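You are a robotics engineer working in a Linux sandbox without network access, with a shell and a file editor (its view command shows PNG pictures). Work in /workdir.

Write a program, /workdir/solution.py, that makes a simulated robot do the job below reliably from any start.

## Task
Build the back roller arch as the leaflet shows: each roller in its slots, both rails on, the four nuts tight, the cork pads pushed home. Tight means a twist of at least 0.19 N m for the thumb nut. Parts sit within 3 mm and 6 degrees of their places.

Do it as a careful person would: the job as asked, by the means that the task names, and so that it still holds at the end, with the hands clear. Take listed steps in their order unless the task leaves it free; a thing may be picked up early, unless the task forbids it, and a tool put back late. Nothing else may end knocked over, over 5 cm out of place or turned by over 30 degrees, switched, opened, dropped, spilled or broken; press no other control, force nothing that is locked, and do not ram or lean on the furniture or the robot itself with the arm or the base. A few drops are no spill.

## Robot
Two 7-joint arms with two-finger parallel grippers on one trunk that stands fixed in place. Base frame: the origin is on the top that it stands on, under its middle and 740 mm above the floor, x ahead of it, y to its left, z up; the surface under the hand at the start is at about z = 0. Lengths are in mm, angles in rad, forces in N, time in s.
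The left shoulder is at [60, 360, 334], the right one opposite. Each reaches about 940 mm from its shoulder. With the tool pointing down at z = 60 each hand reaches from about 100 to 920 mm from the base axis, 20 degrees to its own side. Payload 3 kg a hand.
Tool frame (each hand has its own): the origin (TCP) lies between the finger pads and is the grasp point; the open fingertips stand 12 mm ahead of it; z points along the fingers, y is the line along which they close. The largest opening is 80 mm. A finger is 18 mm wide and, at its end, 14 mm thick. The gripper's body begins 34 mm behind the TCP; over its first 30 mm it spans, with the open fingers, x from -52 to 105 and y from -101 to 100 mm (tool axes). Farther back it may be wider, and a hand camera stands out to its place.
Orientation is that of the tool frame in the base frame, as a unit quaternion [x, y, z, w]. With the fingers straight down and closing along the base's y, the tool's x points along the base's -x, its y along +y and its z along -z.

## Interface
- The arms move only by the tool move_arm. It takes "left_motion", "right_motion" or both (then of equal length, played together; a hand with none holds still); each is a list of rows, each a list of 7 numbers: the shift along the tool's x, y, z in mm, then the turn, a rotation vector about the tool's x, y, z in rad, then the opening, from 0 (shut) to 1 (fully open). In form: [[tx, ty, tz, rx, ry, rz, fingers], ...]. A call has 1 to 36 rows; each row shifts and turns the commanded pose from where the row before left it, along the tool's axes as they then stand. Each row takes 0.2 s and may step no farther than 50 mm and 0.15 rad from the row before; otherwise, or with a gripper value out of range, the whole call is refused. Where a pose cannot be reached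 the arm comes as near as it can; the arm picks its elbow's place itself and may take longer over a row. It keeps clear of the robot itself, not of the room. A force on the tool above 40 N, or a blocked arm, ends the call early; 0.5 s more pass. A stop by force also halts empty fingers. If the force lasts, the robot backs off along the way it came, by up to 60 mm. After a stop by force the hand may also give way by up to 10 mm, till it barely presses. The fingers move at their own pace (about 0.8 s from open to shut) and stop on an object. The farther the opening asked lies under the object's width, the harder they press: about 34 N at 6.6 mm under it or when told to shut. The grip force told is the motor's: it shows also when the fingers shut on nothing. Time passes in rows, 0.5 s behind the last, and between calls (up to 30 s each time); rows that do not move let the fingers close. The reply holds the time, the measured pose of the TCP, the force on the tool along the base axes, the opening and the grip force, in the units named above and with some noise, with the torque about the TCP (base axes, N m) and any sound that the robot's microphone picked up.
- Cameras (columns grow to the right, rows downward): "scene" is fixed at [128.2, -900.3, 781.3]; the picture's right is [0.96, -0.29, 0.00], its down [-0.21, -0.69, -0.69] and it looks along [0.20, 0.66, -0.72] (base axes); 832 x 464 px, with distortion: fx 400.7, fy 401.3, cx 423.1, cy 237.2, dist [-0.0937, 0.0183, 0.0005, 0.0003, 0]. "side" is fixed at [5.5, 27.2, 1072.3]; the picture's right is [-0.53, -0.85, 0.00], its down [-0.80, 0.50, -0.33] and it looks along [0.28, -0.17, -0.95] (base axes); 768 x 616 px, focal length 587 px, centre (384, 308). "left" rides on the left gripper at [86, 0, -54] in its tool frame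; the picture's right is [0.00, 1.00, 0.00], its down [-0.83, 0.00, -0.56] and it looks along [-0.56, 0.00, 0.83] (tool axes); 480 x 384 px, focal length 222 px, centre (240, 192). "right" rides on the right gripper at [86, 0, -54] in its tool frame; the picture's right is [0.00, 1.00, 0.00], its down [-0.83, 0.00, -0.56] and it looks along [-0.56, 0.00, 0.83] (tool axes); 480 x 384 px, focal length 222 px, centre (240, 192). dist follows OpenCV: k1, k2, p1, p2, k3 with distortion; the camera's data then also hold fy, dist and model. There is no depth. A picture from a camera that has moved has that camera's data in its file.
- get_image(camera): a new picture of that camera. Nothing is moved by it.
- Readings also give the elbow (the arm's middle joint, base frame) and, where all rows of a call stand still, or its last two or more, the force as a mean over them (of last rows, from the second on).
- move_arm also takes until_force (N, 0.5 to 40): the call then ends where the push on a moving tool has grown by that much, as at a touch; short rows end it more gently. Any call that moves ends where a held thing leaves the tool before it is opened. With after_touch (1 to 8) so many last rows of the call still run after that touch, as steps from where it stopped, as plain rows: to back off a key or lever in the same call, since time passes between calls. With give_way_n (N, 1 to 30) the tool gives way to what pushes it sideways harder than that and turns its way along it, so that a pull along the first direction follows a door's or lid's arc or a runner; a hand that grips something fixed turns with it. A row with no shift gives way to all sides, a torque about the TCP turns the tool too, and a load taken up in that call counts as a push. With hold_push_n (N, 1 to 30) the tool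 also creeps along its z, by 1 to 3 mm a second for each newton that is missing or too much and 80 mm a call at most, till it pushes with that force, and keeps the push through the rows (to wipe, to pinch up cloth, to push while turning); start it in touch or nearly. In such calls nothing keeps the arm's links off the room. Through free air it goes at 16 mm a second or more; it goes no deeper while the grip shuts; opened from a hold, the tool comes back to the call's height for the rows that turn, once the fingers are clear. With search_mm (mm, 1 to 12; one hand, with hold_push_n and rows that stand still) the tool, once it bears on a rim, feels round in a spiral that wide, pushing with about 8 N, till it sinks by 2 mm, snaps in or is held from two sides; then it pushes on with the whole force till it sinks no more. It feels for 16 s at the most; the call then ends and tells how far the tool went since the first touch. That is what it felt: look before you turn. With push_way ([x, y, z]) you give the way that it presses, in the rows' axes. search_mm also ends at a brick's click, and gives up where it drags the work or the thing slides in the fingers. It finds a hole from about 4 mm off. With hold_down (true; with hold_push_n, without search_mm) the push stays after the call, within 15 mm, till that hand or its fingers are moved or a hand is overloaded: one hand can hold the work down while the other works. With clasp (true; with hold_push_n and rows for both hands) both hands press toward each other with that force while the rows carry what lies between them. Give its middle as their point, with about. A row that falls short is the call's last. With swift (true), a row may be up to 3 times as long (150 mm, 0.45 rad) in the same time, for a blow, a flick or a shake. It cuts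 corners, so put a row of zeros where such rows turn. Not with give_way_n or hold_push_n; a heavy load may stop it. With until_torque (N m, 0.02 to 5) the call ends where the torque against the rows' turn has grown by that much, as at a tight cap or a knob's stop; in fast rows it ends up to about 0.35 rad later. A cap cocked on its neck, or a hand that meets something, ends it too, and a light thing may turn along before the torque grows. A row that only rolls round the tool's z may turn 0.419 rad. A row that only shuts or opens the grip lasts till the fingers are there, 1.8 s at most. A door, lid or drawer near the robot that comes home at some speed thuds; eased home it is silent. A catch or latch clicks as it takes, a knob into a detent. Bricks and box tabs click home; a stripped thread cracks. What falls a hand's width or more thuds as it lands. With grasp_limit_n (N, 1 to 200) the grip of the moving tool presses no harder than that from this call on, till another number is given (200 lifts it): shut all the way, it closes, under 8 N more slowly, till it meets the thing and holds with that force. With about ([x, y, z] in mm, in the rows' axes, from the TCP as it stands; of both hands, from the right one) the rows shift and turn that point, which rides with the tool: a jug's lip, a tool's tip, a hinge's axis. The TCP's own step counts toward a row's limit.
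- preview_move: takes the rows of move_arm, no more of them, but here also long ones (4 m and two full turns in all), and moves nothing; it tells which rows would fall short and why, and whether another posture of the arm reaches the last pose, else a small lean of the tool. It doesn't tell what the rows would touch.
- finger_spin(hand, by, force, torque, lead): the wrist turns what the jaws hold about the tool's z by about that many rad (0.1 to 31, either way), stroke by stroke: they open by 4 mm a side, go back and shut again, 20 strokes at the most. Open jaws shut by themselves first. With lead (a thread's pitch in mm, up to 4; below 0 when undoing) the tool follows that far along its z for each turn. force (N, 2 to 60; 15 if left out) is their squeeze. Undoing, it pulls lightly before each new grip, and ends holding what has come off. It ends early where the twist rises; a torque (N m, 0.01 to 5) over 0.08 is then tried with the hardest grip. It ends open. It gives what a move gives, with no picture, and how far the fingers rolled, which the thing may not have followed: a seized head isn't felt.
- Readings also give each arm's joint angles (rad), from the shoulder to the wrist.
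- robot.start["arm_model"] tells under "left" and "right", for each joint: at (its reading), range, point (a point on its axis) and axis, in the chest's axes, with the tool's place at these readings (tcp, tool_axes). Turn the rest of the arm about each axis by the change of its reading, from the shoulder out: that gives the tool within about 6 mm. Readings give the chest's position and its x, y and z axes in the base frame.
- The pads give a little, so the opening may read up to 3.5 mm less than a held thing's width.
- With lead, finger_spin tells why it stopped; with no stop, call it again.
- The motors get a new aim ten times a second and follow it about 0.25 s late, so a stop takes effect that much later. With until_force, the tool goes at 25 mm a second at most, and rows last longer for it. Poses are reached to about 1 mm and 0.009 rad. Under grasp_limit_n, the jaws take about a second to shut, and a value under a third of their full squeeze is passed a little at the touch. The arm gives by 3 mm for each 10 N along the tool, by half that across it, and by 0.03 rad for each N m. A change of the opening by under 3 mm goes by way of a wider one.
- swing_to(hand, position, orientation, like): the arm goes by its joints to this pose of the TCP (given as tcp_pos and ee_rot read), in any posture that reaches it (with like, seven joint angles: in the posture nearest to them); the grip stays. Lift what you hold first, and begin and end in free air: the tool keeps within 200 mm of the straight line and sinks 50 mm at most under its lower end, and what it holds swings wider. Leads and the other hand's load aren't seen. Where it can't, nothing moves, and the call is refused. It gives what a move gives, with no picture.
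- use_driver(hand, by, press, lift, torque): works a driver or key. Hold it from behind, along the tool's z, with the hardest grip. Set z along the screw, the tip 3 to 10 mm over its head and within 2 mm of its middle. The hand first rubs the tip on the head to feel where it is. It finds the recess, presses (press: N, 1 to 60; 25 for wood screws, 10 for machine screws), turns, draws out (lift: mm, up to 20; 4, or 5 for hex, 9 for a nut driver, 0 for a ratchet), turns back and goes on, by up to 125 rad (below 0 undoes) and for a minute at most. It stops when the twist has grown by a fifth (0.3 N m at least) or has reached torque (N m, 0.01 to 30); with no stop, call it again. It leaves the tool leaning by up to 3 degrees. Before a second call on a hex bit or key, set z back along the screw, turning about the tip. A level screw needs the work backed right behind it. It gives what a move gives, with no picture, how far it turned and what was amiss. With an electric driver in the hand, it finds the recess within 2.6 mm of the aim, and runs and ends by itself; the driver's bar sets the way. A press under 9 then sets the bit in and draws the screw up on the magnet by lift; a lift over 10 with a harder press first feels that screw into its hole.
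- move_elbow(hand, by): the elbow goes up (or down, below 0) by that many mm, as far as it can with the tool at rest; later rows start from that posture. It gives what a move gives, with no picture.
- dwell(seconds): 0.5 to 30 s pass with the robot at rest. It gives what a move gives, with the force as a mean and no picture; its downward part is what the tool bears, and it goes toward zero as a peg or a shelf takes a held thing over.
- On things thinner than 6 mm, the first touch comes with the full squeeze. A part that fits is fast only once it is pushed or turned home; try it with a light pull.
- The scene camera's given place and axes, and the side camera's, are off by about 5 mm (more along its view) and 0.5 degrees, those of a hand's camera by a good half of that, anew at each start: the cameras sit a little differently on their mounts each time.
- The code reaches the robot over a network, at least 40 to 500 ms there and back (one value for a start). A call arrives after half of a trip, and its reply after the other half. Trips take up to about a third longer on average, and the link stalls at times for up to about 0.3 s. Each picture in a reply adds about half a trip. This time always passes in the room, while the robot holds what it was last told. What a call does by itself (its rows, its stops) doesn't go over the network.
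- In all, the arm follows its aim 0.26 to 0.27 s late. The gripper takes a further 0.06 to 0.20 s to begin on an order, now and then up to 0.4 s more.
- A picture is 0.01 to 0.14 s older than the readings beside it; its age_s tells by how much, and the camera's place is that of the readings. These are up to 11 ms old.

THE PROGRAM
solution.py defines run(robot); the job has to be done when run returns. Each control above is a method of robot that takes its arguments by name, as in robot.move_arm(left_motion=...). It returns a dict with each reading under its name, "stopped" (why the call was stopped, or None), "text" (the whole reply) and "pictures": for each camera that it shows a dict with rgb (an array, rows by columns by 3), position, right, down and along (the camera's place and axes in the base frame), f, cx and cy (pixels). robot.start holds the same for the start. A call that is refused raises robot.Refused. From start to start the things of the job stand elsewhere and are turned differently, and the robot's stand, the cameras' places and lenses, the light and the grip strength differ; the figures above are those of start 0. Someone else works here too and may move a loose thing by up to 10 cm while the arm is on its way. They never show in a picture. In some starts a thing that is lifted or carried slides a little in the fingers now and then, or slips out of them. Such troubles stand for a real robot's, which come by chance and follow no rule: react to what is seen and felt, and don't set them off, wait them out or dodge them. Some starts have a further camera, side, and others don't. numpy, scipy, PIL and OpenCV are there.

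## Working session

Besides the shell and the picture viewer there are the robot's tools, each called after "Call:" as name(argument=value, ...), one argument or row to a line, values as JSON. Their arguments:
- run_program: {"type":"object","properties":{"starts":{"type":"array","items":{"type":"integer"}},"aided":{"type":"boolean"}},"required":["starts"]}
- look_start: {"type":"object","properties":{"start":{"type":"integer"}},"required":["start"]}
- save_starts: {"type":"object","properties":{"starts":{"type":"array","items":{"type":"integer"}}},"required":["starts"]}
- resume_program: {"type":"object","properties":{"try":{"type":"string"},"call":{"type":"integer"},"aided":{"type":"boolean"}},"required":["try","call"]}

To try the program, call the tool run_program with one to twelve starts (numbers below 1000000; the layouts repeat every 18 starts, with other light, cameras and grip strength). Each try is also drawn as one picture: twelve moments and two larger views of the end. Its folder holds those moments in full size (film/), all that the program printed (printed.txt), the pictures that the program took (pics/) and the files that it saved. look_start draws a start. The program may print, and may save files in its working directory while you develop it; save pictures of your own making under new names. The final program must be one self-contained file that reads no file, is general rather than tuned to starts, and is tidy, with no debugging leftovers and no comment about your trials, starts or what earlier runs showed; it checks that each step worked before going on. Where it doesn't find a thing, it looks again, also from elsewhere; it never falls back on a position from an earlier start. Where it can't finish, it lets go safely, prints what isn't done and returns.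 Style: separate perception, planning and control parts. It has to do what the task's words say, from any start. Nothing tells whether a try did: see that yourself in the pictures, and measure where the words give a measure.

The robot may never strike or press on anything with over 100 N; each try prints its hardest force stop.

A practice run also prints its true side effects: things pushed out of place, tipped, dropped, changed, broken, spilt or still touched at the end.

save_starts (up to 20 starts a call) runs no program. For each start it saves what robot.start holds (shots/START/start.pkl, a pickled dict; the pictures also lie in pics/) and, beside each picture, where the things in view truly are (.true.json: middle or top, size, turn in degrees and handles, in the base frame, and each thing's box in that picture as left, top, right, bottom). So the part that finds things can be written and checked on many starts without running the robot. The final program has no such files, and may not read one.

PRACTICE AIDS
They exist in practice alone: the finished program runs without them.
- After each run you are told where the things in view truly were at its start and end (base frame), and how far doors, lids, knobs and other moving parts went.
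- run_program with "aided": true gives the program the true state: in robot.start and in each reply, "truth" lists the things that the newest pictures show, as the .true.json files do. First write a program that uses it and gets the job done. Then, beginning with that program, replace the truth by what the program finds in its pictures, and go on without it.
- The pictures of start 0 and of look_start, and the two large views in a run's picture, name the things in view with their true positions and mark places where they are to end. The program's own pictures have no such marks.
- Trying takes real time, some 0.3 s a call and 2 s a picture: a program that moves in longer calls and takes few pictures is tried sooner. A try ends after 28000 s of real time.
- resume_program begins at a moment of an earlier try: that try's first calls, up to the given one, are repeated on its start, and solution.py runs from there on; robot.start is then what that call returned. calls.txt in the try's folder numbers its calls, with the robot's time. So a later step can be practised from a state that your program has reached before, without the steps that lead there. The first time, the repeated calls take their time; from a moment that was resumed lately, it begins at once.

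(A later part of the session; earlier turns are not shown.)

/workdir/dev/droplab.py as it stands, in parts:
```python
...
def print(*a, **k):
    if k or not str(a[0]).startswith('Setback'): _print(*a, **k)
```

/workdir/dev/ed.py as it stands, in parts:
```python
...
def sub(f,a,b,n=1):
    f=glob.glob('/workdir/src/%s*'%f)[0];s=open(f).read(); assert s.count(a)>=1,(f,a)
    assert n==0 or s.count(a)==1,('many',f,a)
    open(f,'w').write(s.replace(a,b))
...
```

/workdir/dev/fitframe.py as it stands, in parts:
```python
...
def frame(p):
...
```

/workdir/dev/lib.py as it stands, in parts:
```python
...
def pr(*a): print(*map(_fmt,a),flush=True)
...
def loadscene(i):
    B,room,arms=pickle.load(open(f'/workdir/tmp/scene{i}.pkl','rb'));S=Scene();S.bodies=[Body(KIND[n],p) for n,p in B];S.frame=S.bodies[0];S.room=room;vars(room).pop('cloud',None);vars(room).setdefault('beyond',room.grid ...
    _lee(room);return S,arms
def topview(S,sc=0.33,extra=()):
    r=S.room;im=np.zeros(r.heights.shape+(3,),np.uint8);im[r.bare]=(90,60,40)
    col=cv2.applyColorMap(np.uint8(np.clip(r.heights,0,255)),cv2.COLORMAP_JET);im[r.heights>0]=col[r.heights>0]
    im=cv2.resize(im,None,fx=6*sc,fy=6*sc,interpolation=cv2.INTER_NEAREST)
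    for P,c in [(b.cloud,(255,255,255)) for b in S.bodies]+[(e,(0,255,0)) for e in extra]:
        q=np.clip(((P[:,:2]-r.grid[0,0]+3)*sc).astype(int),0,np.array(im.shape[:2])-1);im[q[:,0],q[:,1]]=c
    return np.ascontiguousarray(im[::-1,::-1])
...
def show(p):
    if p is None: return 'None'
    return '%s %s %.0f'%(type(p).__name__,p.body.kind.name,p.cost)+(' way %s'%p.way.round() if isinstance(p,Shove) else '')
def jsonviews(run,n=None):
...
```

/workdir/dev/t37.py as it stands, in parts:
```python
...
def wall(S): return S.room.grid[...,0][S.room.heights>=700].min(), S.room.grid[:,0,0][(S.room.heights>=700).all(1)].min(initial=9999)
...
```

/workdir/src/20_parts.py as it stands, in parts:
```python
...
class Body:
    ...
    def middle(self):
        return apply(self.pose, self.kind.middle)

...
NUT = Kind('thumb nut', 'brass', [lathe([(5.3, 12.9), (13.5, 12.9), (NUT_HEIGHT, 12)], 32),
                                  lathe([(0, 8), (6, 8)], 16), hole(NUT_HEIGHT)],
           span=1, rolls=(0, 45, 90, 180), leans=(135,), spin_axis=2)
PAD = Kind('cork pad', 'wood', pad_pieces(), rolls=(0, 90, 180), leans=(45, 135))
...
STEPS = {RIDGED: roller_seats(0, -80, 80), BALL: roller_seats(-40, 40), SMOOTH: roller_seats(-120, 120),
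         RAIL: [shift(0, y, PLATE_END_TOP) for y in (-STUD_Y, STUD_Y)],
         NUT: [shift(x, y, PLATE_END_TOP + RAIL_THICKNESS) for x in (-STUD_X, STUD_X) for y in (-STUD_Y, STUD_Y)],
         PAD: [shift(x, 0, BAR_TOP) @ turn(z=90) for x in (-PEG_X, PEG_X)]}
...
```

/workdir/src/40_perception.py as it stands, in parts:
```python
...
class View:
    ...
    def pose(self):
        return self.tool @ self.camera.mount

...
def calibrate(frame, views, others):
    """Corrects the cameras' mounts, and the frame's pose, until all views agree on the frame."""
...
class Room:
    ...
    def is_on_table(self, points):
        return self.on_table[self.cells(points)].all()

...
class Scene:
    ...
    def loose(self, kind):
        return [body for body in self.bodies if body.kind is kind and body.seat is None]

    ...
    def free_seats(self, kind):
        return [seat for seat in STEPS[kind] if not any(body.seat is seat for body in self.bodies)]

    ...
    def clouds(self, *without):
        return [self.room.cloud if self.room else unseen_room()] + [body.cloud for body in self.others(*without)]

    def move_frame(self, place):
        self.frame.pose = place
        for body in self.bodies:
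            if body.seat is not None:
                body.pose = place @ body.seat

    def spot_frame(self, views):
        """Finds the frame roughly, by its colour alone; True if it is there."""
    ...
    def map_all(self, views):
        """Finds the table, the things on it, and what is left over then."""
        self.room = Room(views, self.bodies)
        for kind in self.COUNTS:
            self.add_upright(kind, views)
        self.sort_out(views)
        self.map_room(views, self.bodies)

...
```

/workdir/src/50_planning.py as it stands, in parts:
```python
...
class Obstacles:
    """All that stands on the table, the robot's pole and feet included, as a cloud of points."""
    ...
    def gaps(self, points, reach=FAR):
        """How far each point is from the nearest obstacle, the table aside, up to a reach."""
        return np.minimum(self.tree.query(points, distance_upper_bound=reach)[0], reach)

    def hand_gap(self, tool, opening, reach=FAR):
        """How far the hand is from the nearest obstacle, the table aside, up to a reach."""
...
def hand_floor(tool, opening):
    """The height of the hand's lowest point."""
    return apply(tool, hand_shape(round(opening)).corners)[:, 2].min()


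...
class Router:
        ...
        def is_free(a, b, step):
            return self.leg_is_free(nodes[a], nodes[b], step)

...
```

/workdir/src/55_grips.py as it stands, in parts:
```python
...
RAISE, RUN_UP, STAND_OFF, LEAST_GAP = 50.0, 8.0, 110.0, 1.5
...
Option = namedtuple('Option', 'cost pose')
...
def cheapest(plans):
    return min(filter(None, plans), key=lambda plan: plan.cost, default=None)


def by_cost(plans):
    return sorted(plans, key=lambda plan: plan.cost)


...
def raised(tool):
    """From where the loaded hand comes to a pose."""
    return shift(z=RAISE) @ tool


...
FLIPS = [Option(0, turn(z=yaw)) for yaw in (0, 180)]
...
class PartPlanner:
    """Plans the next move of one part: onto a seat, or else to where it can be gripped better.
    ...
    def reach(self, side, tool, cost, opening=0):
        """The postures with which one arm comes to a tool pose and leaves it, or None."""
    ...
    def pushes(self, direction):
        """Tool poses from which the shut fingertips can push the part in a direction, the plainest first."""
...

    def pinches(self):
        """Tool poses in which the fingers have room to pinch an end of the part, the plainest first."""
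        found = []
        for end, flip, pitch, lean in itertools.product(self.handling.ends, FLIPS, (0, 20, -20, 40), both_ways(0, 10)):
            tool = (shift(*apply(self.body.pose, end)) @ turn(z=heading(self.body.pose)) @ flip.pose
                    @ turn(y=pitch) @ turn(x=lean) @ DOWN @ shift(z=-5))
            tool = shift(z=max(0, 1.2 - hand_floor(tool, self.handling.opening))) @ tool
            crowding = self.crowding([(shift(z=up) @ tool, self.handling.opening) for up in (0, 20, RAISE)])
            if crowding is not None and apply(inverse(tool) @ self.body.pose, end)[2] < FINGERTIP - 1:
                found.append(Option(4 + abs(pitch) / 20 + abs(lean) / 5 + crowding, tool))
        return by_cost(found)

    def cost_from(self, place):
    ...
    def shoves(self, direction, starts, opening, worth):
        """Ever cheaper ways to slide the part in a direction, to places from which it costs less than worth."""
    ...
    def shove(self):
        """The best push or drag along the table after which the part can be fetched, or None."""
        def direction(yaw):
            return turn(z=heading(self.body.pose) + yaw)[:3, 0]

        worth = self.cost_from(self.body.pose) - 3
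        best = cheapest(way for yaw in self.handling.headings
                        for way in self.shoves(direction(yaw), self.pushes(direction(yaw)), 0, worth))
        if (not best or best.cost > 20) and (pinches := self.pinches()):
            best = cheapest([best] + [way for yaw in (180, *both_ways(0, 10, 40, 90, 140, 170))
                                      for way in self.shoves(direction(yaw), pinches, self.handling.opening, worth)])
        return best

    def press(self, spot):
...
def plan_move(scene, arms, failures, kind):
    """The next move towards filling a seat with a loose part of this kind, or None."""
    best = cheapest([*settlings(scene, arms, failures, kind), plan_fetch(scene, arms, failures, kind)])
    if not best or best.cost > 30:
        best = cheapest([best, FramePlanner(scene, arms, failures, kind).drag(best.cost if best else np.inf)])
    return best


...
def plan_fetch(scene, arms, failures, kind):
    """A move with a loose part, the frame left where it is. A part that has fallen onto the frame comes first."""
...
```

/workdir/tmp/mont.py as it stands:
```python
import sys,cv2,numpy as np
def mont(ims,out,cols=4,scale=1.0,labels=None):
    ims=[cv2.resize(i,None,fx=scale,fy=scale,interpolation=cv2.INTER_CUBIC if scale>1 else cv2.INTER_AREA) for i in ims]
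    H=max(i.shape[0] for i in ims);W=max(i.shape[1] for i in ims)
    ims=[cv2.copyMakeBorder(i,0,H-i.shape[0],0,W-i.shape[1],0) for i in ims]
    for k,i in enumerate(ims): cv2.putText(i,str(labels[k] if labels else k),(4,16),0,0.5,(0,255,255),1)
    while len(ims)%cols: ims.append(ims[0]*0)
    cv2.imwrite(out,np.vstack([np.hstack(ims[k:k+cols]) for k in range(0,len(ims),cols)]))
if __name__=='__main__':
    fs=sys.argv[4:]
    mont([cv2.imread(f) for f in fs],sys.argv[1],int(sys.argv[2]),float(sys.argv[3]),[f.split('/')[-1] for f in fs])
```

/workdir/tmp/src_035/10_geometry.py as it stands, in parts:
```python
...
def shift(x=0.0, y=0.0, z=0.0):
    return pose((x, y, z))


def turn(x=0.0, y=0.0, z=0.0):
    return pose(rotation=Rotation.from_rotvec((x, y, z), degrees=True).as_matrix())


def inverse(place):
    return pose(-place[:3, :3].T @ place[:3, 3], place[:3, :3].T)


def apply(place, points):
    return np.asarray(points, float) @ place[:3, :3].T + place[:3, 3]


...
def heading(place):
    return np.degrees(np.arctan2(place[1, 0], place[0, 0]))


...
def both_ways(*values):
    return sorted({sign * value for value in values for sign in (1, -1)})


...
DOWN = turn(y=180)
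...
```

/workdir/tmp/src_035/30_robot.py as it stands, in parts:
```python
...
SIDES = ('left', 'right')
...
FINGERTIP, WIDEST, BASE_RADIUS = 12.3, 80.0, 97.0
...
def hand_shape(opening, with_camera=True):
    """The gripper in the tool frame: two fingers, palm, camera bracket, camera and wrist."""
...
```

```bash
cd /workdir && awk '/^class Room/,0' src/40_perception.py
```

```text
class Room:
    """The table top and whatever stands on it that has no model: a map of heights, carved by the views.

    Beyond the table's far edge there is taken to be a wall, from which a sill may jut out.
    """
    CELL, TALL, SILL = 6.0, 700.0, 28.0

    def __init__(self, views, bodies):
        sweep = Sweep(views, WHOLE_TABLE, bodies, self.CELL)
        x, y = np.meshgrid(sweep.xs, sweep.ys, indexing='ij')
        self.grid, ground = np.dstack([x, y]), sweep.layer('table', 0)
        taken = np.zeros(ground.shape, bool)
        for body in bodies:
            taken[self.cells(body.cloud)] = True
        taken = ndimage.binary_dilation(taken, iterations=2)
        labels = ndimage.label(broad(ground > 0.5, 5))[0]
        sizes = np.bincount(labels[labels > 0], minlength=1)
        table = sizes[labels] > sizes.max() / 5
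        nearest, farthest = x.min(0, where=table, initial=1e4), x.max(0, where=table, initial=0)
        self.beyond = x > np.percentile(farthest[farthest > farthest.max() - 70], 20)
        self.on_table = ((x > np.percentile(nearest, 20) + 20) & ~self.beyond
                         & (y > np.median(y.min(1, where=table, initial=0)) + 20))
        strange = ((ground < 0.08) | ((ground < 0.25) & (x > 500))) & self.on_table & ~taken
        bulky = broad(ndimage.binary_closing(broad(strange, 3), iterations=3) | strange, 5)
        self.heights = np.maximum(self.carve(sweep, bulky, table), 15 * broad(strange, 2))
        self.heights[self.beyond] = self.TALL
        self.bare = ndimage.binary_erosion(((ground > 0.4) | taken) & self.on_table, iterations=2)
        self.leeway = self.CELL * ndimage.distance_transform_edt(self.beyond | self.on_table & (self.heights == 0))

    def cells(self, points):
        cells = np.round((points[..., :2] - self.grid[0, 0]) / self.CELL).astype(int)
        return tuple(np.moveaxis(np.clip(cells, 0, np.array(self.grid.shape[:2]) - 1), -1, 0))

    def carve(self, sweep, standing, table):
        """Each cell's column rises until a view sees the table or a known thing through it."""
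        heights = np.zeros(standing.shape)
        for z in (20, 40, 60, 80, 100, 130, 170):
            heights[standing] = z
            for (view, _), (shown, cover, depth) in zip(sweep.views, sweep.warps('table', z)):
                below = view.eye[:2] + (self.grid - view.eye[:2]) * view.eye[2] / max(view.eye[2] - z, 1)
                through = (depth > 30) & (cover < min(z, 90)) & ((cover > 0) | (shown > 0.9) & table[self.cells(below)])
                standing = standing & ~broad(through, 3)
        heights[standing] = np.clip(lid(self.grid[standing, 0]), 200, self.TALL)
        return ndimage.grey_closing(heights, 7) * (heights > 0)

    def explain(self, body):
        """Takes a body that was found later off the map."""
        taken = np.zeros(self.heights.shape, bool)
        taken[self.cells(body.cloud)] = True
        self.heights[ndimage.binary_dilation(taken, iterations=3) & (self.heights < 70)] = 0
        vars(self).pop('cloud', None)

    def is_on_table(self, points):
        return self.on_table[self.cells(points)].all()

    def is_free(self, points):
        return not self.heights[self.cells(points)].any()

    def is_bare(self, points):
        return self.bare[self.cells(points)].all()

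    def hazards(self, points):
        """From 0 to 1, how easily a part that fell from each point could hit a strange thing or leave the table."""
        return np.maximum(0, 1 - self.leeway[self.cells(points)] / 150)

    @cached_property
    def cloud(self):
        """Points on the tops and sides of the map's things. Those that are tall may overhang a little."""
        low = (self.heights > 0) & (self.heights < self.TALL)
        points = [np.c_[self.grid[low], self.heights[low]]]
        for z in (*range(6, 130, 8), *range(130, int(self.TALL), 20)):
            solid = (self.heights > z) | ndimage.maximum_filter(low & (self.heights > z), 5 if z > 40 else 1)
            faces = solid & ~ndimage.minimum_filter(solid, 3)
            jutting = self.grid[faces & self.beyond & (z > 90)] - (self.SILL, 0)
            points += [np.c_[wall, np.full(len(wall), z)] for wall in (self.grid[faces], jutting)]
        return np.vstack(points)


def lid(x):
    """How high anything is taken to stand at most, so far ahead of the robot."""
    return np.interp(x, (440, 660, 680), (100, 400, 900))


def unseen_room():
    """The lid as a cloud of points, to keep above until the table has been seen."""
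    grid = np.mgrid[-100:900:20, -1100:900:20].reshape(2, -1).T
    return np.c_[grid, lid(grid[:, 0])]


class Scene:
    """What is known of the table and of the things on it."""
    COUNTS = {LEAFLET: 1, RAIL: 2, BALL: 2, SMOOTH: 2, RACKS[0]: 1, RACKS[1]: 1, PAD: 2, RIDGED: 3, NUT: 4}

    def __init__(self):
        self.cameras = {side: Camera() for side in SIDES}
        self.bodies, self.lost, self.false_traces, self.frame, self.room = [], [], [], None, None
        self.first_views, self.first_bodies = [], []

    def others(self, *bodies):
        return [body for body in self.bodies if body not in bodies]

    def loose(self, kind):
        return [body for body in self.bodies if body.kind is kind and body.seat is None]

    def lies_on_frame(self, body):
        return np.all(np.abs(apply(inverse(self.frame.pose), body.middle)[:2]) < FRAME.corners.max(0)[:2])

    def free_seats(self, kind):
        return [seat for seat in STEPS[kind] if not any(body.seat is seat for body in self.bodies)]

    def offset(self, body, seat):
        """How far in mm and degrees a part is off a seat, whichever way round it lies."""
        place, axis = self.frame.pose @ seat, body.kind.spin_axis
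        place = place @ turn(z=180 * (dot(place[:3, 0], body.pose[:3, 0]) < 0))
        if axis is not None:
            return difference(place, body.pose)[0], angle(place[:3, axis], body.pose[:3, axis])
        ends = [(x, 0, 0) for x in both_ways(0.8 * body.kind.radius)]
        return length(apply(body.pose, ends) - apply(place, ends)).max(), difference(place, body.pose)[1]

    def next_kind(self):
        """The kind of part that the leaflet has next; None once all are built in."""
        return next((kind for kind in STEPS if self.free_seats(kind)), None)

    def missing(self, kind):
        return self.COUNTS[kind] - sum(body.kind is kind for body in self.bodies)

    def clouds(self, *without):
        return [self.room.cloud if self.room else unseen_room()] + [body.cloud for body in self.others(*without)]

    def move_frame(self, place):
        self.frame.pose = place
        for body in self.bodies:
            if body.seat is not None:
                body.pose = place @ body.seat

    def spot_frame(self, views):
        """Finds the frame roughly, by its colour alone; True if it is there."""
        for score, guess in Sweep(views, WHOLE_TABLE, []).guesses(FRAME, FRAME.rest, 1):
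            if score > 0.4:
                self.frame = Body(FRAME, guess)
                self.bodies = [self.frame]
                return True
        return False

    def add(self, body):
        """Adds a body. The room is mapped anew if the first views show it too and it was taken for clutter then."""
        self.bodies.append(body)
        shown_first = colour_share(body, body.kind.colour, self.first_views, self.first_bodies) or 0
        if shown_first > 0.6 and not self.room.is_free(body.cloud):
            self.map_room(self.first_views, [*self.first_bodies, body])
        self.room.explain(body)

    def rating(self, body, views):
        """How sure the views make it that a body is what it is taken for."""
        return quality(fit(body.kind, body.pose, nearest_views(views, body.middle), self.others(body)))

    def add_upright(self, kind, views, area=WHOLE_TABLE, rivals=()):
        """Adds the missing things of a kind that stand on the table the right way up.

        Such a thing takes the place of any rivals that fit clearly worse there.
        """
        for found in search(kind, views, self.others(*rivals), self.missing(kind), area):
            ousted = [rival for rival in rivals if overlap(found.body, rival) or overlap(rival, found.body)]
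            if (self.missing(kind) and self.room.is_on_table(found.body.middle)
                    and all(self.rating(rival, views) < 0.85 * quality(found) for rival in ousted)):
                note('found', found.body, quality(found), found.spread, versus(found.body, views), 'ousts', ousted)  # dev
                self.bodies = self.others(*ousted)
                self.add(found.body)

    def sort_out(self, views):
        """Searches for what is missing among the things of its colour, for one of which it may have been taken."""
        for _ in range(3):
            before = list(self.bodies)
            for kind in filter(self.missing, self.COUNTS):
                rivals = [body for body in self.others(self.frame, *self.loose(kind))
                          if body.seat is None and body.kind.colour == kind.colour]
                self.add_upright(kind, views)
                if rivals and self.missing(kind):
                    self.add_upright(kind, views, rivals=rivals)
            if self.bodies == before:
                break

    def traces(self, kind, views, area):
        """A few points at which a missing part may lie, the likeliest first."""
        ranked, spots = [], []
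        for score, guess in sum(dict(stray_guesses(kind, views, self.bodies, area, 24, 6)).values(), []):
            spot = Body(kind, guess).middle
            if self.room.is_on_table(spot):
                ranked.append((score - 0.25 * sum(length(spot - old) < 50 for old in self.false_traces), spot))
        for score, spot in sorted(ranked, key=lambda pair: -pair[0]):
            if score > 0.1 and all(length((spot - other)[:2]) > 40 + kind.radius / 2 for other in spots):
                if len(spots) < 2: note('  trace', kind.name, spot, score)  # dev
                spots.append(spot)
        return spots[:2]

    def add_stray(self, kind, views, spot):
        """Adds a part that lies near a spot in any way; False if there is none. Clutter may look like one."""
        found = fit_stray(kind, views, self.bodies, spot)
        if found: note('stray', found.body, 'tilt', angle(found.body.pose[:3, 2], UP), 'q%.2f' % quality(found), 's%.1f' % found.spread, versus(found.body, views))  # dev
        if found and found.spread < 2 and quality(found) > (SURE if self.room.is_bare(found.body.middle) else CERTAIN):
            self.add(found.body)
            return True
        self.false_traces.append(spot)
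        return False

    def map_room(self, views, bodies):
        self.first_views, self.first_bodies = views, [Body(body.kind, body.pose) for body in bodies]
        self.room = Room(views, bodies)

    def map_all(self, views):
        """Finds the table, the things on it, and what is left over then."""
        self.room = Room(views, self.bodies)
        for kind in self.COUNTS:
            self.add_upright(kind, views)
        self.sort_out(views)
        self.map_room(views, self.bodies)

    def lose(self, body):
        """Notes that a body has to be searched for around its last place."""
        if body in self.bodies:
            note('lost', body)  # dev
            self.lost.append(body)
            self.bodies = [self.frame, *self.others(self.frame, body)]
            self.move_frame(self.frame.pose)

    def regain(self, body):
        """Notes that a body has been seen after all."""
        if body in self.lost:
            self.lost.remove(body)
            self.bodies.append(body)

    def notice_gaps(self, view, *without):
        """Loses the things in whose place the view shows the bare table."""
        for body in self.others(self.frame, *without):
            if body.seat is None and body.kind is not LEAFLET and length(body.middle - view.eye) < 400:
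                if (colour_share(body, 'table', [view], self.others(body)) or 0) > 0.6:
                    self.lose(body)

    def check(self, bodies, views):
        """Measures again those of these lying things that the views show, and loses any that aren't there."""
        for body in bodies:
            near = nearest_views(views, body.middle)
            if body.seat is None and near and (not self.remeasure(body, near) or any(
                    other.kind is body.kind and overlap(body, other) for other in self.others(body))):
                self.lose(body)

    def remeasure(self, body, views, leeway=ON_TABLE, about=None, nudges=()):
        """Corrects a body's pose; False if the views don't show it there. Nudges are twists to further guesses."""
        found = fit(body.kind, body.pose, views, self.others(body), leeway, about, reach=7)
        if nudges and agreement(found) < 0.72:
            guesses = [about @ twisted(nudge) @ inverse(about) @ body.pose for nudge in nudges]
            nudged = max((fit(body.kind, guess, views, self.others(body), leeway, about, reach=7) for guess in guesses),
                         key=agreement)
            note('  nudged', agreement(found), agreement(nudged))  # dev
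            if agreement(nudged) > agreement(found) + 0.08 and nudged.share > 0.5 and quality(nudged) > SURE:
                found = nudged
        note('  fit', found.body, 'moved', difference(body.pose, found.body.pose), 'sh', found.share, 'sup', found.support, 'col', found.colour, 'spr', found.spread, versus(found.body, views))  # dev
        as_expected = np.all(np.less(difference(body.pose, found.body.pose), (2.5, 2.5)))
        if quality(found) < (LIKELY if as_expected else SURE):
            return False
        body.pose = found.body.pose
        self.move_frame(self.frame.pose)
        return True

    def find_frame_again(self, views):
        """Finds the frame near its last place, with all that is built into it; True if it is there."""
        old, standing = self.frame.pose, [body for body in self.others(self.frame) if body.seat is None]
        built_in = [apply(body.seat, piece)
                    for body in self.others(self.frame, *standing) for piece in body.kind.pieces]
        whole = Kind('arch', 'any part', FRAME.pieces + built_in)
        sweep = Sweep(views, area_around(old[:3, 3], 380), [])
        guesses = [guess @ turn(z=yaw + 180 * (difference(old, guess)[1] > 90))
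                   for _, guess in sweep.guesses(whole, whole.rest, 3) for yaw in (0, -4, 4)]
        found = max((fit(whole, guess, views, standing, reach=9) for guess in [old, *guesses]), key=quality)
        note('  frame again', found.body, found.support, found.colour)  # dev
        if quality(found) > SURE:
            self.move_frame(found.body.pose)
        return self.remeasure(self.frame, views)
```

```bash
cd /workdir/dev && cat > t91.py <<'E'
from lib import *
S,V,arms=jsonviews('047_start282',14)
S.spot_frame(V[:8]);calibrate(S.frame,V,[]);S.map_all(V)
for b in S.bodies: pr(b)
print('beyond',S.room.grid[S.room.beyond][:,0].min())
pickle.dump(([(b.kind.name,b.pose) for b in S.bodies],S.room,arms),open('../tmp/scene282.pkl','wb'))
pads=S.loose(PAD);pad=max(pads,key=lambda b:b.middle[0])
for k in STEPS:
    for b,s in zip([b for b in S.loose(k) if b is not pad],STEPS[k]): b.seat=s
S.move_frame(S.frame.pose)
pad.pose=shift(657,158,0)@turn(z=112)
cv2.imwrite('../tmp/m.png',topview(S,0.7))
t=time.time();print(show(plan_move(S,arms,{s:[] for s in SIDES},PAD)),time.time()-t)
E
python3 t91.py
```

```text
frame<357.0 -172.1 -0.0|-89.1 0.0 0.0>
leaflet<522.8 -171.5 0.0|1.1 -0.0 -0.0>
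rail<237.7 -170.0 0.0|-87.3 -0.0 0.0>
rail<484.1 -188.6 0.0|-89.0 -0.0 0.0>
ball roller<276.2 107.5 24.0|37.7 0.0 0.0>
ball roller<294.1 -400.5 24.0|-0.2 0.0 -0.0>
smooth roller<294.5 -511.8 24.0|-0.4 0.0 -0.0>
smooth roller<241.3 151.8 24.0|37.9 -0.0 -0.0>
long rack<294.1 -485.0 0.0|-90.2 0.0 0.0>
short rack<242.4 151.3 0.0|-52.1 -0.0 0.0>
cork pad<563.3 148.2 -0.0|-74.0 -0.0 0.0>
cork pad<142.6 -138.7 -0.0|87.4 0.0 -0.0>
ridged roller<294.1 -456.6 24.0|-0.2 -0.0 0.0>
ridged roller<194.4 -648.1 18.0|-9.0 0.0 -0.0>
ridged roller<510.6 236.9 18.0|-1.8 0.0 0.0>
thumb nut<584.9 -439.9 -0.0|-0.8 0.0 0.0>
thumb nut<408.8 -522.3 0.0|2.6 -0.0 0.0>
thumb nut<473.5 -434.2 0.0|4.6 -0.0 -0.0>
thumb nut<462.6 -519.6 -0.0|2.2 -0.0 -0.0>
beyond 738.0
None 57.0339732170105
```

View /workdir/tmp/m.png

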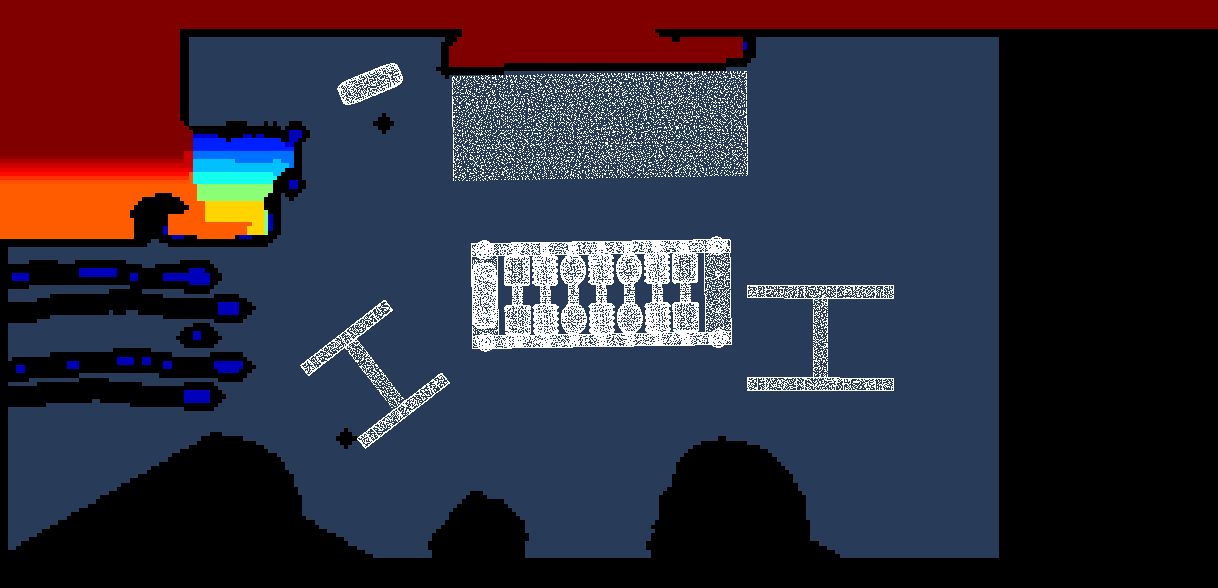

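```bash
cd /workdir/dev && nproc; grep -l hardcase *.py; ls ../tmp/hard* 2>/dev/null | head -30; grep -n "def shove" -A48 ../src/70_skills.py
```

```text
2
lib.py
50:    def shove(self, plan):
51-        """Slides a thing along the table, pushed by the shut fingertips or pinched between them."""
52-        hand, body = self.rig.hands[plan.start.side], plan.body
53-        hand.open_to(plan.start.opening)
54-        self.go(plan.start, raised(plan.start.tool), plan.start.raised)
55-        correction = self.sight(hand.side, body)
56-        start = correction @ plan.start.tool
57-        way = correction[:3, :3] @ (plan.way + RUN_UP * unit(plan.way))
58-        done = hand.move(raised(start)) and hand.creep(start)
59-        if done:
60-            hand.open_to(0)
61-            done = hand.creep(shift(*way) @ start, force=30 if body is self.scene.frame else 16)
62-            hand.open_to(plan.start.opening)
63-        gone = max(0, dot(hand.tool[:3, 3] - start[:3, 3], unit(way)) - RUN_UP)
64-        body.pose = shift(*gone * unit(way)) @ body.pose
65-        hand.move(shift(*-min(gone, 3) * unit(way)) @ hand.aim)
66-        hand.move(raised(hand.aim), step=15)
67-        self.scene.lose(body)
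68-        if not done and gone < 20:
69-            self.fail(plan.start, f'a {body.kind.name} could not be slid along')
70-
71-    def pick(self, body, reach):
72-        """Grips a lying part and lifts it."""
73-        hand = self.rig.hands[reach.side]
74-        hand.open_to(reach.opening)
75-        self.go(reach, backed(reach.tool), reach.backed)
76-        tool, upright = self.sight(hand.side, body) @ reach.tool, not body.has_fallen
77-        there = (hand.move(backed(tool, 25), step=10) and hand.creep(backed(tool, 0), force=4)
78-                 and hand.creep(tool, force=4, speed=20))
79-        if there:
80-            hand.open_to(0)
81-        if not there or not is_held(body.kind, inverse(tool) @ body.pose, hand.gap):
82-            hand.withdraw(reach.opening)
83-            self.scene.lose(body)
84-            self.fail(reach, f'a {body.kind.name} could not be gripped')
85-        self.rig.take(hand.side, body, hand.tool)
86-        gap, lifted = hand.gap, hand.creep(raised(tool), force=5 if body.kind is NUT else 12)
87-        hand.rest(1 if lifted else 4)
88-        self.rig.check_load()
89-        # The fingers close further on a pad that has slid down till they only hold its rounded top.
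90-        if not lifted or (body.kind is PAD and upright and hand.gap < gap - 1):
91-            hand.creep(tool)
92-            self.let_go(reach.opening)
93-            self.scene.lose(body)
94-            self.fail(reach, f'a {body.kind.name} could not be lifted')
95-
96-    def let_go(self, opening):
97-        hand, self.rig.load = self.rig.hands[self.rig.load.side], None
98-        hand.withdraw(opening)
```

```bash
cd /workdir/dev && cat > t92.py <<'E'
from lib import *
import lib
def scene(kind,i=282):
    S,arms=loadscene(i)
    part=max(S.loose(kind),key=lambda b:b.middle[0])
    for k in STEPS:
        for b,s in zip([b for b in S.loose(k) if b is not part],STEPS[k]): b.seat=s
        if k is kind: break
    S.move_frame(S.frame.pose)
    return S,arms,part
if __name__=='__main__':
    S,arms,pad=scene(PAD)
    pad.pose=shift(657,158,0)@turn(z=112)
    P=PartPlanner(S,arms,{s:[] for s in SIDES},pad,S.free_seats(PAD))
    d=turn(z=202)[:3,0]
    for lean in (0,15,30):
        for yaw in np.arange(0,360,22.5):
            lib.PUSHING=[Option(0,turn(y=lean)@turn(z=yaw)@DOWN@shift(z=-FINGERTIP))]
            for c,start in P.pushes(d):
                g=[P.obstacles.hand_gap(t,0) for t in (start,raised(start))]
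                r=[P.reach(s,start,0) for s in SIDES]
                if min(g)>-8: pr(lean,yaw,start,g,[x and x.cost for x in r],show(cheapest(P.shoves(d,[(c,start)],0,np.inf))))
E
python3 t92.py
```

```text
(no output)
```

```bash
cd /workdir/dev && sed -i 's/if min(g)>-8: pr/if min(g)>-80: pr/' t92.py && python3 t92.py; grep -n "def hand_shape" -B3 -A25 ../src/30_robot.py
```

```text
0 0.00 <689.0 170.9 16.3|-158.0 -0.0 0.0> [-28.24 -28.24] [None None] None
0 22.50 <695.5 173.6 16.3|-135.5 -0.0 0.0> [-28.05 -6.30] [None None] None
0 45.00 <699.2 175.0 16.3|-113.0 -0.0 0.0> [-27.83 -6.30] [None None] None
0 67.50 <700.6 175.6 16.3|-90.5 -0.0 0.0> [-28.75 -6.30] [None None] None
0 90.00 <698.9 174.9 16.3|-68.0 -0.0 0.0> [-29.47 -6.30] [None None] None
0 112.50 <700.6 175.6 16.3|-45.5 0.0 0.0> [-29.21 -6.30] [None None] None
0 135.00 <699.1 175.0 16.3|-23.0 0.0 -0.0> [-29.01 -6.30] [None None] None
0 157.50 <695.5 173.5 16.3|-0.5 -0.0 -0.0> [-17.77 -16.30] [None None] None
0 180.00 <689.0 170.9 16.3|22.0 -0.0 0.0> [-28.24 -28.24] [None None] None
0 202.50 <695.4 173.5 16.3|44.5 -0.0 0.0> [-28.16 -6.30] [None None] None
0 225.00 <699.2 175.0 16.3|67.0 -0.0 0.0> [-27.83 -6.30] [None None] None
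0 247.50 <700.6 175.6 16.3|89.5 -0.0 0.0> [-28.75 -6.30] [None None] None
0 270.00 <698.9 174.9 16.3|112.0 -0.0 -0.0> [-29.47 -6.30] [None None] None
0 292.50 <700.6 175.6 16.3|134.5 -0.0 0.0> [-29.21 -6.30] [None None] None
0 315.00 <699.1 175.0 16.3|157.0 0.0 0.0> [-29.02 -6.30] [None None] None
0 337.50 <695.5 173.6 16.3|179.5 -0.0 0.0> [-17.84 -16.30] [None None] None
15 0.00 <689.9 171.3 18.2|-158.0 15.0 0.0> [-15.31 -18.38] [None None] None
15 22.50 <696.7 174.0 19.4|-134.8 13.8 5.9> [-28.53 -3.71] [None None] None
15 45.00 <701.7 176.0 20.1|-112.0 10.5 10.7> [-29.06 -10.30] [None None] None
15 135.00 <701.7 176.1 20.1|-24.0 -10.5 10.7> [-24.63 -4.02] [None None] None
15 157.50 <696.5 173.9 19.4|-1.2 -13.8 5.9> [-13.57 -12.84] [None None] None
15 180.00 <689.9 171.3 18.2|22.0 -15.0 0.0> [-15.31 -18.38] [None None] None
15 202.50 <696.7 174.0 19.4|45.2 -13.8 -5.9> [-28.56 -3.68] [None None] None
15 225.00 <701.7 176.0 20.1|68.0 -10.5 -10.7> [-29.06 -10.30] [None None] None
15 315.00 <701.7 176.1 20.1|156.0 10.5 -10.7> [-24.63 -4.02] [None None] None
15 337.50 <696.4 173.9 19.4|178.8 13.8 -5.9> [-18.91 -19.84] [None None] None
30 0.00 <692.0 172.1 19.2|-158.0 30.0 0.0> [-1.25 -9.69] [0.49 0.36] None
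30 22.50 <699.8 175.3 21.5|-132.4 27.5 12.5> [-24.86 -2.38] [None 0.43] None
30 337.50 <699.9 175.3 21.5|176.4 27.5 -12.5> [-19.60 -18.45] [0.52 0.33] None
14-
15-
16-@lru_cache(maxsize=None)
17:def hand_shape(opening, with_camera=True):
18-    """The gripper in the tool frame: two fingers, palm, camera bracket, camera and wrist."""
19-    inner = opening / 2
20-    finger = np.vstack([box((-9, 9), (inner, inner + 14), (FINGERTIP,)),
21-                        box((-10.5, 10.5), (inner, inner + 28), (-24, -34))])
22-    palm = np.vstack([box((-x, x), (-y, y), zs) for x, y, zs in (
23-        (18, 60, (-34,)), (13, 94, (-34,)), (15, 99, (-38,)), (18, 102, (-44,)), (20, 103, (-60, -120)),
24-        (32, 40, (-90, -120)))])
25-    camera = [box((-52.5, 0), (-15, 15), (-43, -85)),
26-              np.vstack([prism([(0, -36), (50, -36), (84, -58), (84, -100), (0, -100)], (-20, 20)),
27-                         prism([(74, -36), (97, -50), (109, -66), (109, -76), (92, -100)], (-12, 12))])]
28-    return Shape(mirrored([finger], 1) + [palm] + (camera if with_camera else []))
29-
30-
31-class Arm:
32-    """Kinematics and bulk of one arm, in the joint angles that the robot reads."""
33-    UPPER, OFFSET, FORE, WRIST, HAND = 316.0, 82.5, 384.0, 88.0, 207.0
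34-    ZERO = np.array([0, 0, 0, 0, 0, np.pi, np.pi])
35-    LINKS = [(0, 0, 0), (0, 0, -90), (0, UPPER, 90), (OFFSET, 0, 90), (-OFFSET, FORE, -90), (0, 0, 90),
36-             (WRIST, HAND, 90)]
37-    # Balls (x, y, z, radius) that fill the base, from the shoulder, and each link, in its own frame.
38-    BASE = [(0, 0, -320, 76), (-40, 35, -320, 58), (-40, -35, -320, 58), (-85, 45, -320, 58), (-85, -45, -320, 58),
39-            (0, 0, -270, 70), (0, 0, -215, 62), (0, 0, -170, 60)]
40-    BALLS = [[(0, -75, 0, 58), (0, -30, 0, 60), (0, -25, -70, 55), (0, 0, -120, 60)],
41-             [(0, 0, 30, 58), (0, 0, 75, 58), (0, -70, 25, 55), (0, -120, 0, 58), (0, -170, 0, 58)],
42-             [(0, 0, -100, 58), (20, 10, -55, 55), (80, 60, 0, 54), (80, 20, 0, 54)],
```

```bash
cd /workdir/dev && cat > t93.py <<'E'
from lib import *
from lib import _fmt
from multiprocessing import Pool
def build(i,n,place):
    S,arms=loadscene(i);part=S.bodies[n];kind=part.kind
    for k in STEPS:
        for b,s in zip([b for b in S.loose(k) if b is not part],STEPS[k]): b.seat=s
        if k is kind: break
    S.move_frame(S.frame.pose);part.pose=place
    return S,arms,part
def cases():
    rng=np.random.default_rng(1);out=[];total=0
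    for i in range(18):
        S,arms=loadscene(i)
        for n,b in enumerate(S.bodies):
            if b.kind not in STEPS: continue
            O=None
            for _ in range(14):
                a=rng.uniform(0,6.283);r=rng.uniform(50,100);place=shift(r*np.cos(a),r*np.sin(a))@b.pose@turn(z=rng.uniform(-15,15));total+=1
                if place[0,3]<(660 if b.kind is NUT else 600): continue
                O=O or Obstacles(S.clouds(b));P=apply(place,b.kind.sparse)
                if S.room.is_on_table(P) and S.room.is_free(P) and O.gaps(P).min()>10: out.append((i,n,place))
    print(len(out),'of',total);return out
def one(c):
    S,arms,part=build(*c);t=time.process_time()
    p=plan_fetch(S,arms,{s:[] for s in SIDES},part.kind)
    return ' '.join(map(_fmt,[c[0],c[1],part,show(p),'%.0fs'%(time.process_time()-t)]))
if __name__=='__main__':
    C=cases();pickle.dump(C,open('../tmp/wall.pkl','wb'))
    sel=[int(a) for a in sys.argv[1:]] or range(len(C))
    with Pool(2) as p:
        for k,r in zip(sel,p.imap(one,[C[k] for k in sel])): print(k,r,flush=True)
E
timeout 560 python3 t93.py > ../tmp/wall0.txt; head -1 ../tmp/wall0.txt; wc -l ../tmp/wall0.txt; grep -c Transfer ../tmp/wall0.txt; grep -v Transfer ../tmp/wall0.txt
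```

```text
76 of 3780
77 ../tmp/wall0.txt
31
76 of 3780
4 1 5 ball roller<644.2 256.0 18.0|86.1 0.0 0.0> None 7s
6 1 5 ball roller<663.6 114.2 18.0|59.4 0.0 -0.0> None 5s
7 1 5 ball roller<655.6 178.0 18.0|86.6 0.0 0.0> None 7s
9 1 5 ball roller<676.7 151.3 18.0|72.6 0.0 -0.0> None 6s
11 1 18 thumb nut<674.1 -453.9 0.0|-4.4 0.0 -0.0> None 5s
13 1 18 thumb nut<689.2 -449.7 0.0|-9.5 0.0 -0.0> None 4s
14 1 18 thumb nut<660.6 -428.3 0.0|-13.2 0.0 -0.0> None 5s
16 3 16 thumb nut<678.7 -413.1 0.0|1.5 -0.0 0.0> None 6s
17 4 6 smooth roller<655.9 -523.1 18.0|-95.9 -0.0 -0.0> None 7s
19 4 6 smooth roller<644.8 -510.0 18.0|-96.2 -0.0 -0.0> None 7s
23 4 16 thumb nut<700.1 -375.8 0.0|-12.8 -0.0 0.0> None 5s
24 4 16 thumb nut<684.5 -342.9 0.0|13.9 -0.0 0.0> None 5s
25 4 16 thumb nut<699.8 -394.1 0.0|-9.6 -0.0 0.0> None 5s
26 4 16 thumb nut<698.0 -372.0 0.0|7.1 -0.0 0.0> None 5s
31 6 11 cork pad<679.4 129.3 0.0|-10.8 -0.0 0.0> Shove cork pad 13 way [-35. -19.  -0.] 3s
32 7 11 cork pad<616.5 131.0 0.0|-86.4 -0.0 0.0> Shove cork pad 15 way [-20.  -1.   0.] 3s
34 7 17 thumb nut<675.2 -385.5 -0.0|-12.2 0.0 0.0> None 5s
35 8 15 thumb nut<696.0 -456.9 0.0|-9.2 0.0 0.0> None 4s
36 9 10 cork pad<630.8 88.3 0.0|-14.1 -0.0 0.0> Shove cork pad 11 way [10. 39.  0.] 4s
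40 9 10 cork pad<628.4 236.7 0.0|-27.4 -0.0 0.0> Shove cork pad 10 way [-18. -36.   0.] 3s
42 9 10 cork pad<675.3 233.9 0.0|-31.1 -0.0 0.0> None 4s
43 9 11 cork pad<602.6 19.7 0.0|6.4 -0.0 0.0> None 4s
44 10 10 cork pad<621.0 43.0 -0.0|4.2 0.0 0.0> None 7s
45 10 10 cork pad<618.0 54.5 -0.0|3.9 0.0 0.0> None 7s
46 10 10 cork pad<640.1 78.6 -0.0|-2.6 0.0 0.0> None 7s
47 10 10 cork pad<605.3 87.0 -0.0|-0.3 0.0 0.0> Shove cork pad 14 way [-100.    0.    0.] 5s
48 10 15 thumb nut<681.6 -456.9 0.0|-6.7 -0.0 0.0> None 4s
49 10 15 thumb nut<682.8 -450.1 0.0|6.1 -0.0 0.0> None 4s
51 11 16 thumb nut<710.9 -647.2 0.0|-1.1 -0.0 -0.0> None 3s
52 11 16 thumb nut<693.1 -637.0 0.0|-13.1 -0.0 -0.0> None 5s
53 11 16 thumb nut<684.0 -635.9 0.0|-2.4 -0.0 -0.0> None 5s
54 11 16 thumb nut<675.8 -633.4 0.0|15.8 -0.0 -0.0> None 5s
56 12 10 cork pad<633.2 84.9 0.0|-75.0 0.0 0.0> Shove cork pad 26 way [-39. -10.  -0.] 7s
57 12 10 cork pad<628.4 210.8 0.0|-70.8 0.0 0.0> Shove cork pad 22 way [-19.  -7.   0.] 3s
59 13 10 cork pad<604.4 131.8 0.0|-8.5 0.0 0.0> None 7s
62 13 11 cork pad<666.7 267.4 -0.0|-23.8 0.0 -0.0> Shove cork pad 12 way [-38. -11.  -0.] 3s
64 14 10 cork pad<637.9 204.2 -0.0|-74.6 0.0 0.0> None 7s
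65 14 10 cork pad<662.8 167.1 -0.0|-61.4 0.0 0.0> None 7s
66 14 10 cork pad<633.0 88.0 -0.0|-84.7 0.0 -0.0> Shove cork pad 12 way [-40.  -4.   0.] 4s
67 14 10 cork pad<636.5 166.1 -0.0|-72.1 0.0 0.0> Shove cork pad 11 way [-38. -12.   0.] 4s
68 14 10 cork pad<621.3 216.8 -0.0|-75.3 0.0 0.0> Shove cork pad 10 way [-39. -10.   0.] 4s
70 16 11 cork pad<626.2 166.2 0.0|79.1 -0.0 -0.0> Shove cork pad 10 way [-39.   8.   0.] 3s
71 16 11 cork pad<627.0 154.4 0.0|75.3 -0.0 -0.0> Shove cork pad 11 way [-39.  10.   0.] 3s
72 16 11 cork pad<615.2 228.4 0.0|78.4 -0.0 -0.0> Shove cork pad 11 way [-20.   4.   0.] 3s
74 16 16 thumb nut<684.1 -401.2 0.0|0.2 -0.0 -0.0> None 6s
```

```bash
cd /workdir && cp -r src tmp/src_v4 && grep -n "WIDEST\b" src/*.py | head -5; grep -n "def both_ways" -A3 src/10_geometry.py; grep -n "def heading" -A4 src/10_geometry.py; grep -n "def roller" -A22 src/20_parts.py; grep -n "^PAD" -A4 src/20_parts.py
cat > dev/e90.py <<'E'
from ed import *
sub('55','''    def pinches(self):
        """Tool poses in which the fingers have room to pinch an end of the part, the plainest first."""
        found = []
        for end, flip, pitch, lean in itertools.product(self.handling.ends, FLIPS, (0, 20, -20, 40), both_ways(0, 10)):
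            tool = (shift(*apply(self.body.pose, end)) @ turn(z=heading(self.body.pose)) @ flip.pose
                    @ turn(y=pitch) @ turn(x=lean) @ DOWN @ shift(z=-5))
            tool = shift(z=max(0, 1.2 - hand_floor(tool, self.handling.opening))) @ tool
            crowding = self.crowding([(shift(z=up) @ tool, self.handling.opening) for up in (0, 20, RAISE)])
            if crowding is not None and apply(inverse(tool) @ self.body.pose, end)[2] < FINGERTIP - 1:
                found.append(Option(4 + abs(pitch) / 20 + abs(lean) / 5 + crowding, tool))
        return by_cost(found)
''','''    def pinches(self, spots, skews, opening):
        """Tool poses in which the fingers have room to pinch the part at one of these spots, the plainest first.

        With a skew, the fingers close across the part at a slant, so that the hand may keep off a wall beside it.
        """
        found, place = [], self.body.pose
        for spot, flip, skew, pitch, lean in itertools.product(spots, FLIPS, skews, (0, 20, -20, 40), both_ways(0, 10)):
            tool = (shift(*apply(place, spot)) @ turn(z=heading(place) + skew) @ flip.pose
                    @ turn(y=pitch) @ turn(x=lean) @ DOWN @ shift(z=-5))
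            tool = shift(z=max(0, 1.2 - hand_floor(tool, opening))) @ tool
            crowding = self.crowding([(shift(z=up) @ tool, opening) for up in (0, 20, RAISE)])
            if (crowding is not None and apply(inverse(tool) @ place, spot)[2] < FINGERTIP - 1
                    and (not skew or self.straddles(tool, opening))):
                found.append(Option(4 + abs(skew) / 15 + abs(pitch) / 20 + abs(lean) / 5 + crowding, tool))
        return by_cost(found)

    def straddles(self, tool, opening):
        """Whether the open fingers come straight down to a pose without touching the part."""
        return all(hand_shape(opening).gaps(apply(inverse(shift(z=up) @ tool), self.body.cloud)).min() > 3
                   for up in (0, 10, 20))
''')
sub('55','''        if (not best or best.cost > 20) and (pinches := self.pinches()):
            best = cheapest([best] + [way for yaw in (180, *both_ways(0, 10, 40, 90, 140, 170))
                                      for way in self.shoves(direction(yaw), pinches, self.handling.opening, worth)])
        return best
''','''        if not best or best.cost > 20:
            best = cheapest([best, drag(self.handling.ends, [0], self.handling.opening)])
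        return best or drag(self.handling.bellies, both_ways(25, 40, 50), 78)
''')
sub('55','''            return turn(z=heading(self.body.pose) + yaw)[:3, 0]

        worth =''','''            return turn(z=heading(self.body.pose) + yaw)[:3, 0]

        def drag(spots, skews, opening):
            pinches = self.pinches(spots, skews, opening)
            return cheapest(way for yaw in (180, *both_ways(0, 10, 40, 90, 140, 170)) if pinches
                            for way in self.shoves(direction(yaw), pinches, opening, worth))

        worth =''')
E
cd dev && python3 e90.py; sed -n 52,67p ../src/55_grips.py
```

```text
src/30_robot.py:8:FINGERTIP, WIDEST, BASE_RADIUS = 12.3, 80.0, 97.0
src/55_grips.py:335:        if min(self.obstacles.hand_gap(tool, WIDEST), hand_floor(tool, WIDEST)) < FAR:
src/60_control.py:27:        self.aim, self.opening = self.tool, min(self.gap, WIDEST)
src/60_control.py:49:        return [*map(float, step), *map(float, rotation), self.opening / WIDEST]
64:def both_ways(*values):
65-    return sorted({sign * value for value in values for sign in (1, -1)})
66-
67-
56:def heading(place):
57-    return np.degrees(np.arctan2(place[1, 0], place[0, 0]))
58-
59-
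60-def angle(u, v):
114:def roller_pieces(drum_profiles):
115-    profiles = drum_profiles + [[(50, 4), (73, 4), (74, 3)], [(-1, 7), (20, 7)]]
116-    return mirrored([lathe(profile)[:, [2, 0, 1]] for profile in profiles], 0)
117-
118-
119-def pad_pieces():
120-    angles = np.linspace(0, np.pi, 13)
121-    across, high = np.sign(np.cos(angles)) * np.abs(np.cos(angles)) ** 0.6, np.abs(np.sin(angles)) ** 0.6
122-    corners = []
123-    for x, half_width, top in ((29, 17.1, 28.3), (40, 15.5, 27.7), (44, 12.8, 25.2), (45.8, 10.4, 21)):
124-        section = list(zip(half_width * across, 14.4 + (top - 14.4) * high)) + [(half_width, 0), (-half_width, 0)]
125-        corners += [(side * x, y, z) for y, z in section for side in (1, -1)]
126-    return [np.array(corners)] + mirrored([hole(10, 4) + (PEG_Y, 0, 0)], 0)
127-
128-
129-def rack_pieces(slots):
130-    middles = (np.arange(slots) - (slots - 1) / 2) * RACK_PITCH
131-    cuts = [middles[0] - 20, *(middles[:, None] + (-5.5, 5.5)).ravel(), middles[-1] + 20]
132-    bar = [box(cuts[i:i + 2], (57, 75), (0, 20 if i % 2 else 30)) for i in range(len(cuts) - 1)]
133-    return mirrored(bar, 1) + [box((-10, 10), (-57, 57), (0, 5))]
134-
135-
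136:def roller_kind(name, colour, drum_profiles, repeats=()):
137-    return Kind(name, colour, roller_pieces(drum_profiles), rest=shift(z=18), repeats=repeats, spin_axis=0)
138-
139-
140-def rack_kind(name, slots):
141-    return Kind(name, 'wood', rack_pieces(slots), repeats=(24, RACK_PITCH))
142-
143-
144-FRAME = Kind('frame', 'wood', frame_pieces())
145-RIDGED = roller_kind('ridged roller', 'wood', [[(x - 4.21, 14.8), (x - 0.7, 18), (x + 0.7, 18), (x + 4.21, 14.8)]
146-                                               for x in 35 + RIDGE_PITCH * np.arange(-2, 3)], repeats=(RIDGE_PITCH,))
147-BALL = roller_kind('ball roller', 'teal', [[(35 + 22.9 * np.cos(a), 18.1 * np.sin(a))
148-                                            for a in np.linspace(0.2, np.pi - 0.2, 14)]])
149-SMOOTH = roller_kind('smooth roller', 'walnut', [[(14, 16), (16, 18.1), (54, 18.1), (56, 16)]])
150-ROLLERS = (RIDGED, BALL, SMOOTH)
151-RAIL = Kind('rail', 'walnut', rail_pieces(), rolls=(0, 90, 180), leans=(25, 55, 125, 155))
152-NUT = Kind('thumb nut', 'brass', [lathe([(5.3, 12.9), (13.5, 12.9), (NUT_HEIGHT, 12)], 32),
153-                                  lathe([(0, 8), (6, 8)], 16), hole(NUT_HEIGHT)],
154-           span=1, rolls=(0, 45, 90, 180), leans=(135,), spin_axis=2)
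155-PAD = Kind('cork pad', 'wood', pad_pieces(), rolls=(0, 90, 180), leans=(45, 135))
156-RACKS = (rack_kind('long rack', 4), rack_kind('short rack', 3))
157-LEAFLET = Kind('leaflet', 'paper', [apply(shift(z=5) @ turn(y=30), box((0, 2), (-210, 210), (0, 294)))],
158-               span=120, spacing=5.0)
--
164:def roller_seats(*xs):
165-    return [shift(x, 0, AXLE_HEIGHTS[abs(x)]) @ turn(z=90) for x in xs]
166-
167-
168-# The leaflet's steps in their order: the kind of part, and its poses on the frame.
169-STEPS = {RIDGED: roller_seats(0, -80, 80), BALL: roller_seats(-40, 40), SMOOTH: roller_seats(-120, 120),
170-         RAIL: [shift(0, y, PLATE_END_TOP) for y in (-STUD_Y, STUD_Y)],
171-         NUT: [shift(x, y, PLATE_END_TOP + RAIL_THICKNESS) for x in (-STUD_X, STUD_X) for y in (-STUD_Y, STUD_Y)],
172-         PAD: [shift(x, 0, BAR_TOP) @ turn(z=90) for x in (-PEG_X, PEG_X)]}
173-MIDDLE_SEAT = STEPS[RIDGED][0]
174-
155:PAD = Kind('cork pad', 'wood', pad_pieces(), rolls=(0, 90, 180), leans=(45, 135))
156-RACKS = (rack_kind('long rack', 4), rack_kind('short rack', 3))
157-LEAFLET = Kind('leaflet', 'paper', [apply(shift(z=5) @ turn(y=30), box((0, 2), (-210, 210), (0, 294)))],
158-               span=120, spacing=5.0)
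159-
class Handling(NamedTuple):
    width: float    # between the fingers that hold the part
    opening: float  # between those that fetch it
    release: float  # between those that leave it at its seat
    clear: float    # over its seat, where it doesn't touch the frame yet
    caught: float   # over its seat, where it surely is in its slots or on its studs or pegs
    drop: float     # over its seat, where it is let go
    grips: list     # poses of the tool on the part
    turns: list     # those that leave the part as it is
    headings: list  # in which it can be pushed over the table
    heights: list   # at which the fingertips can push it
    ends: list = ()         # at which it can be pinched to drag it
    rescues: list = ()      # grips on its side or underside, from which it is passed to the other hand
    thickness: float = 0.0  # between the fingers that hold it by a grip on its side
```

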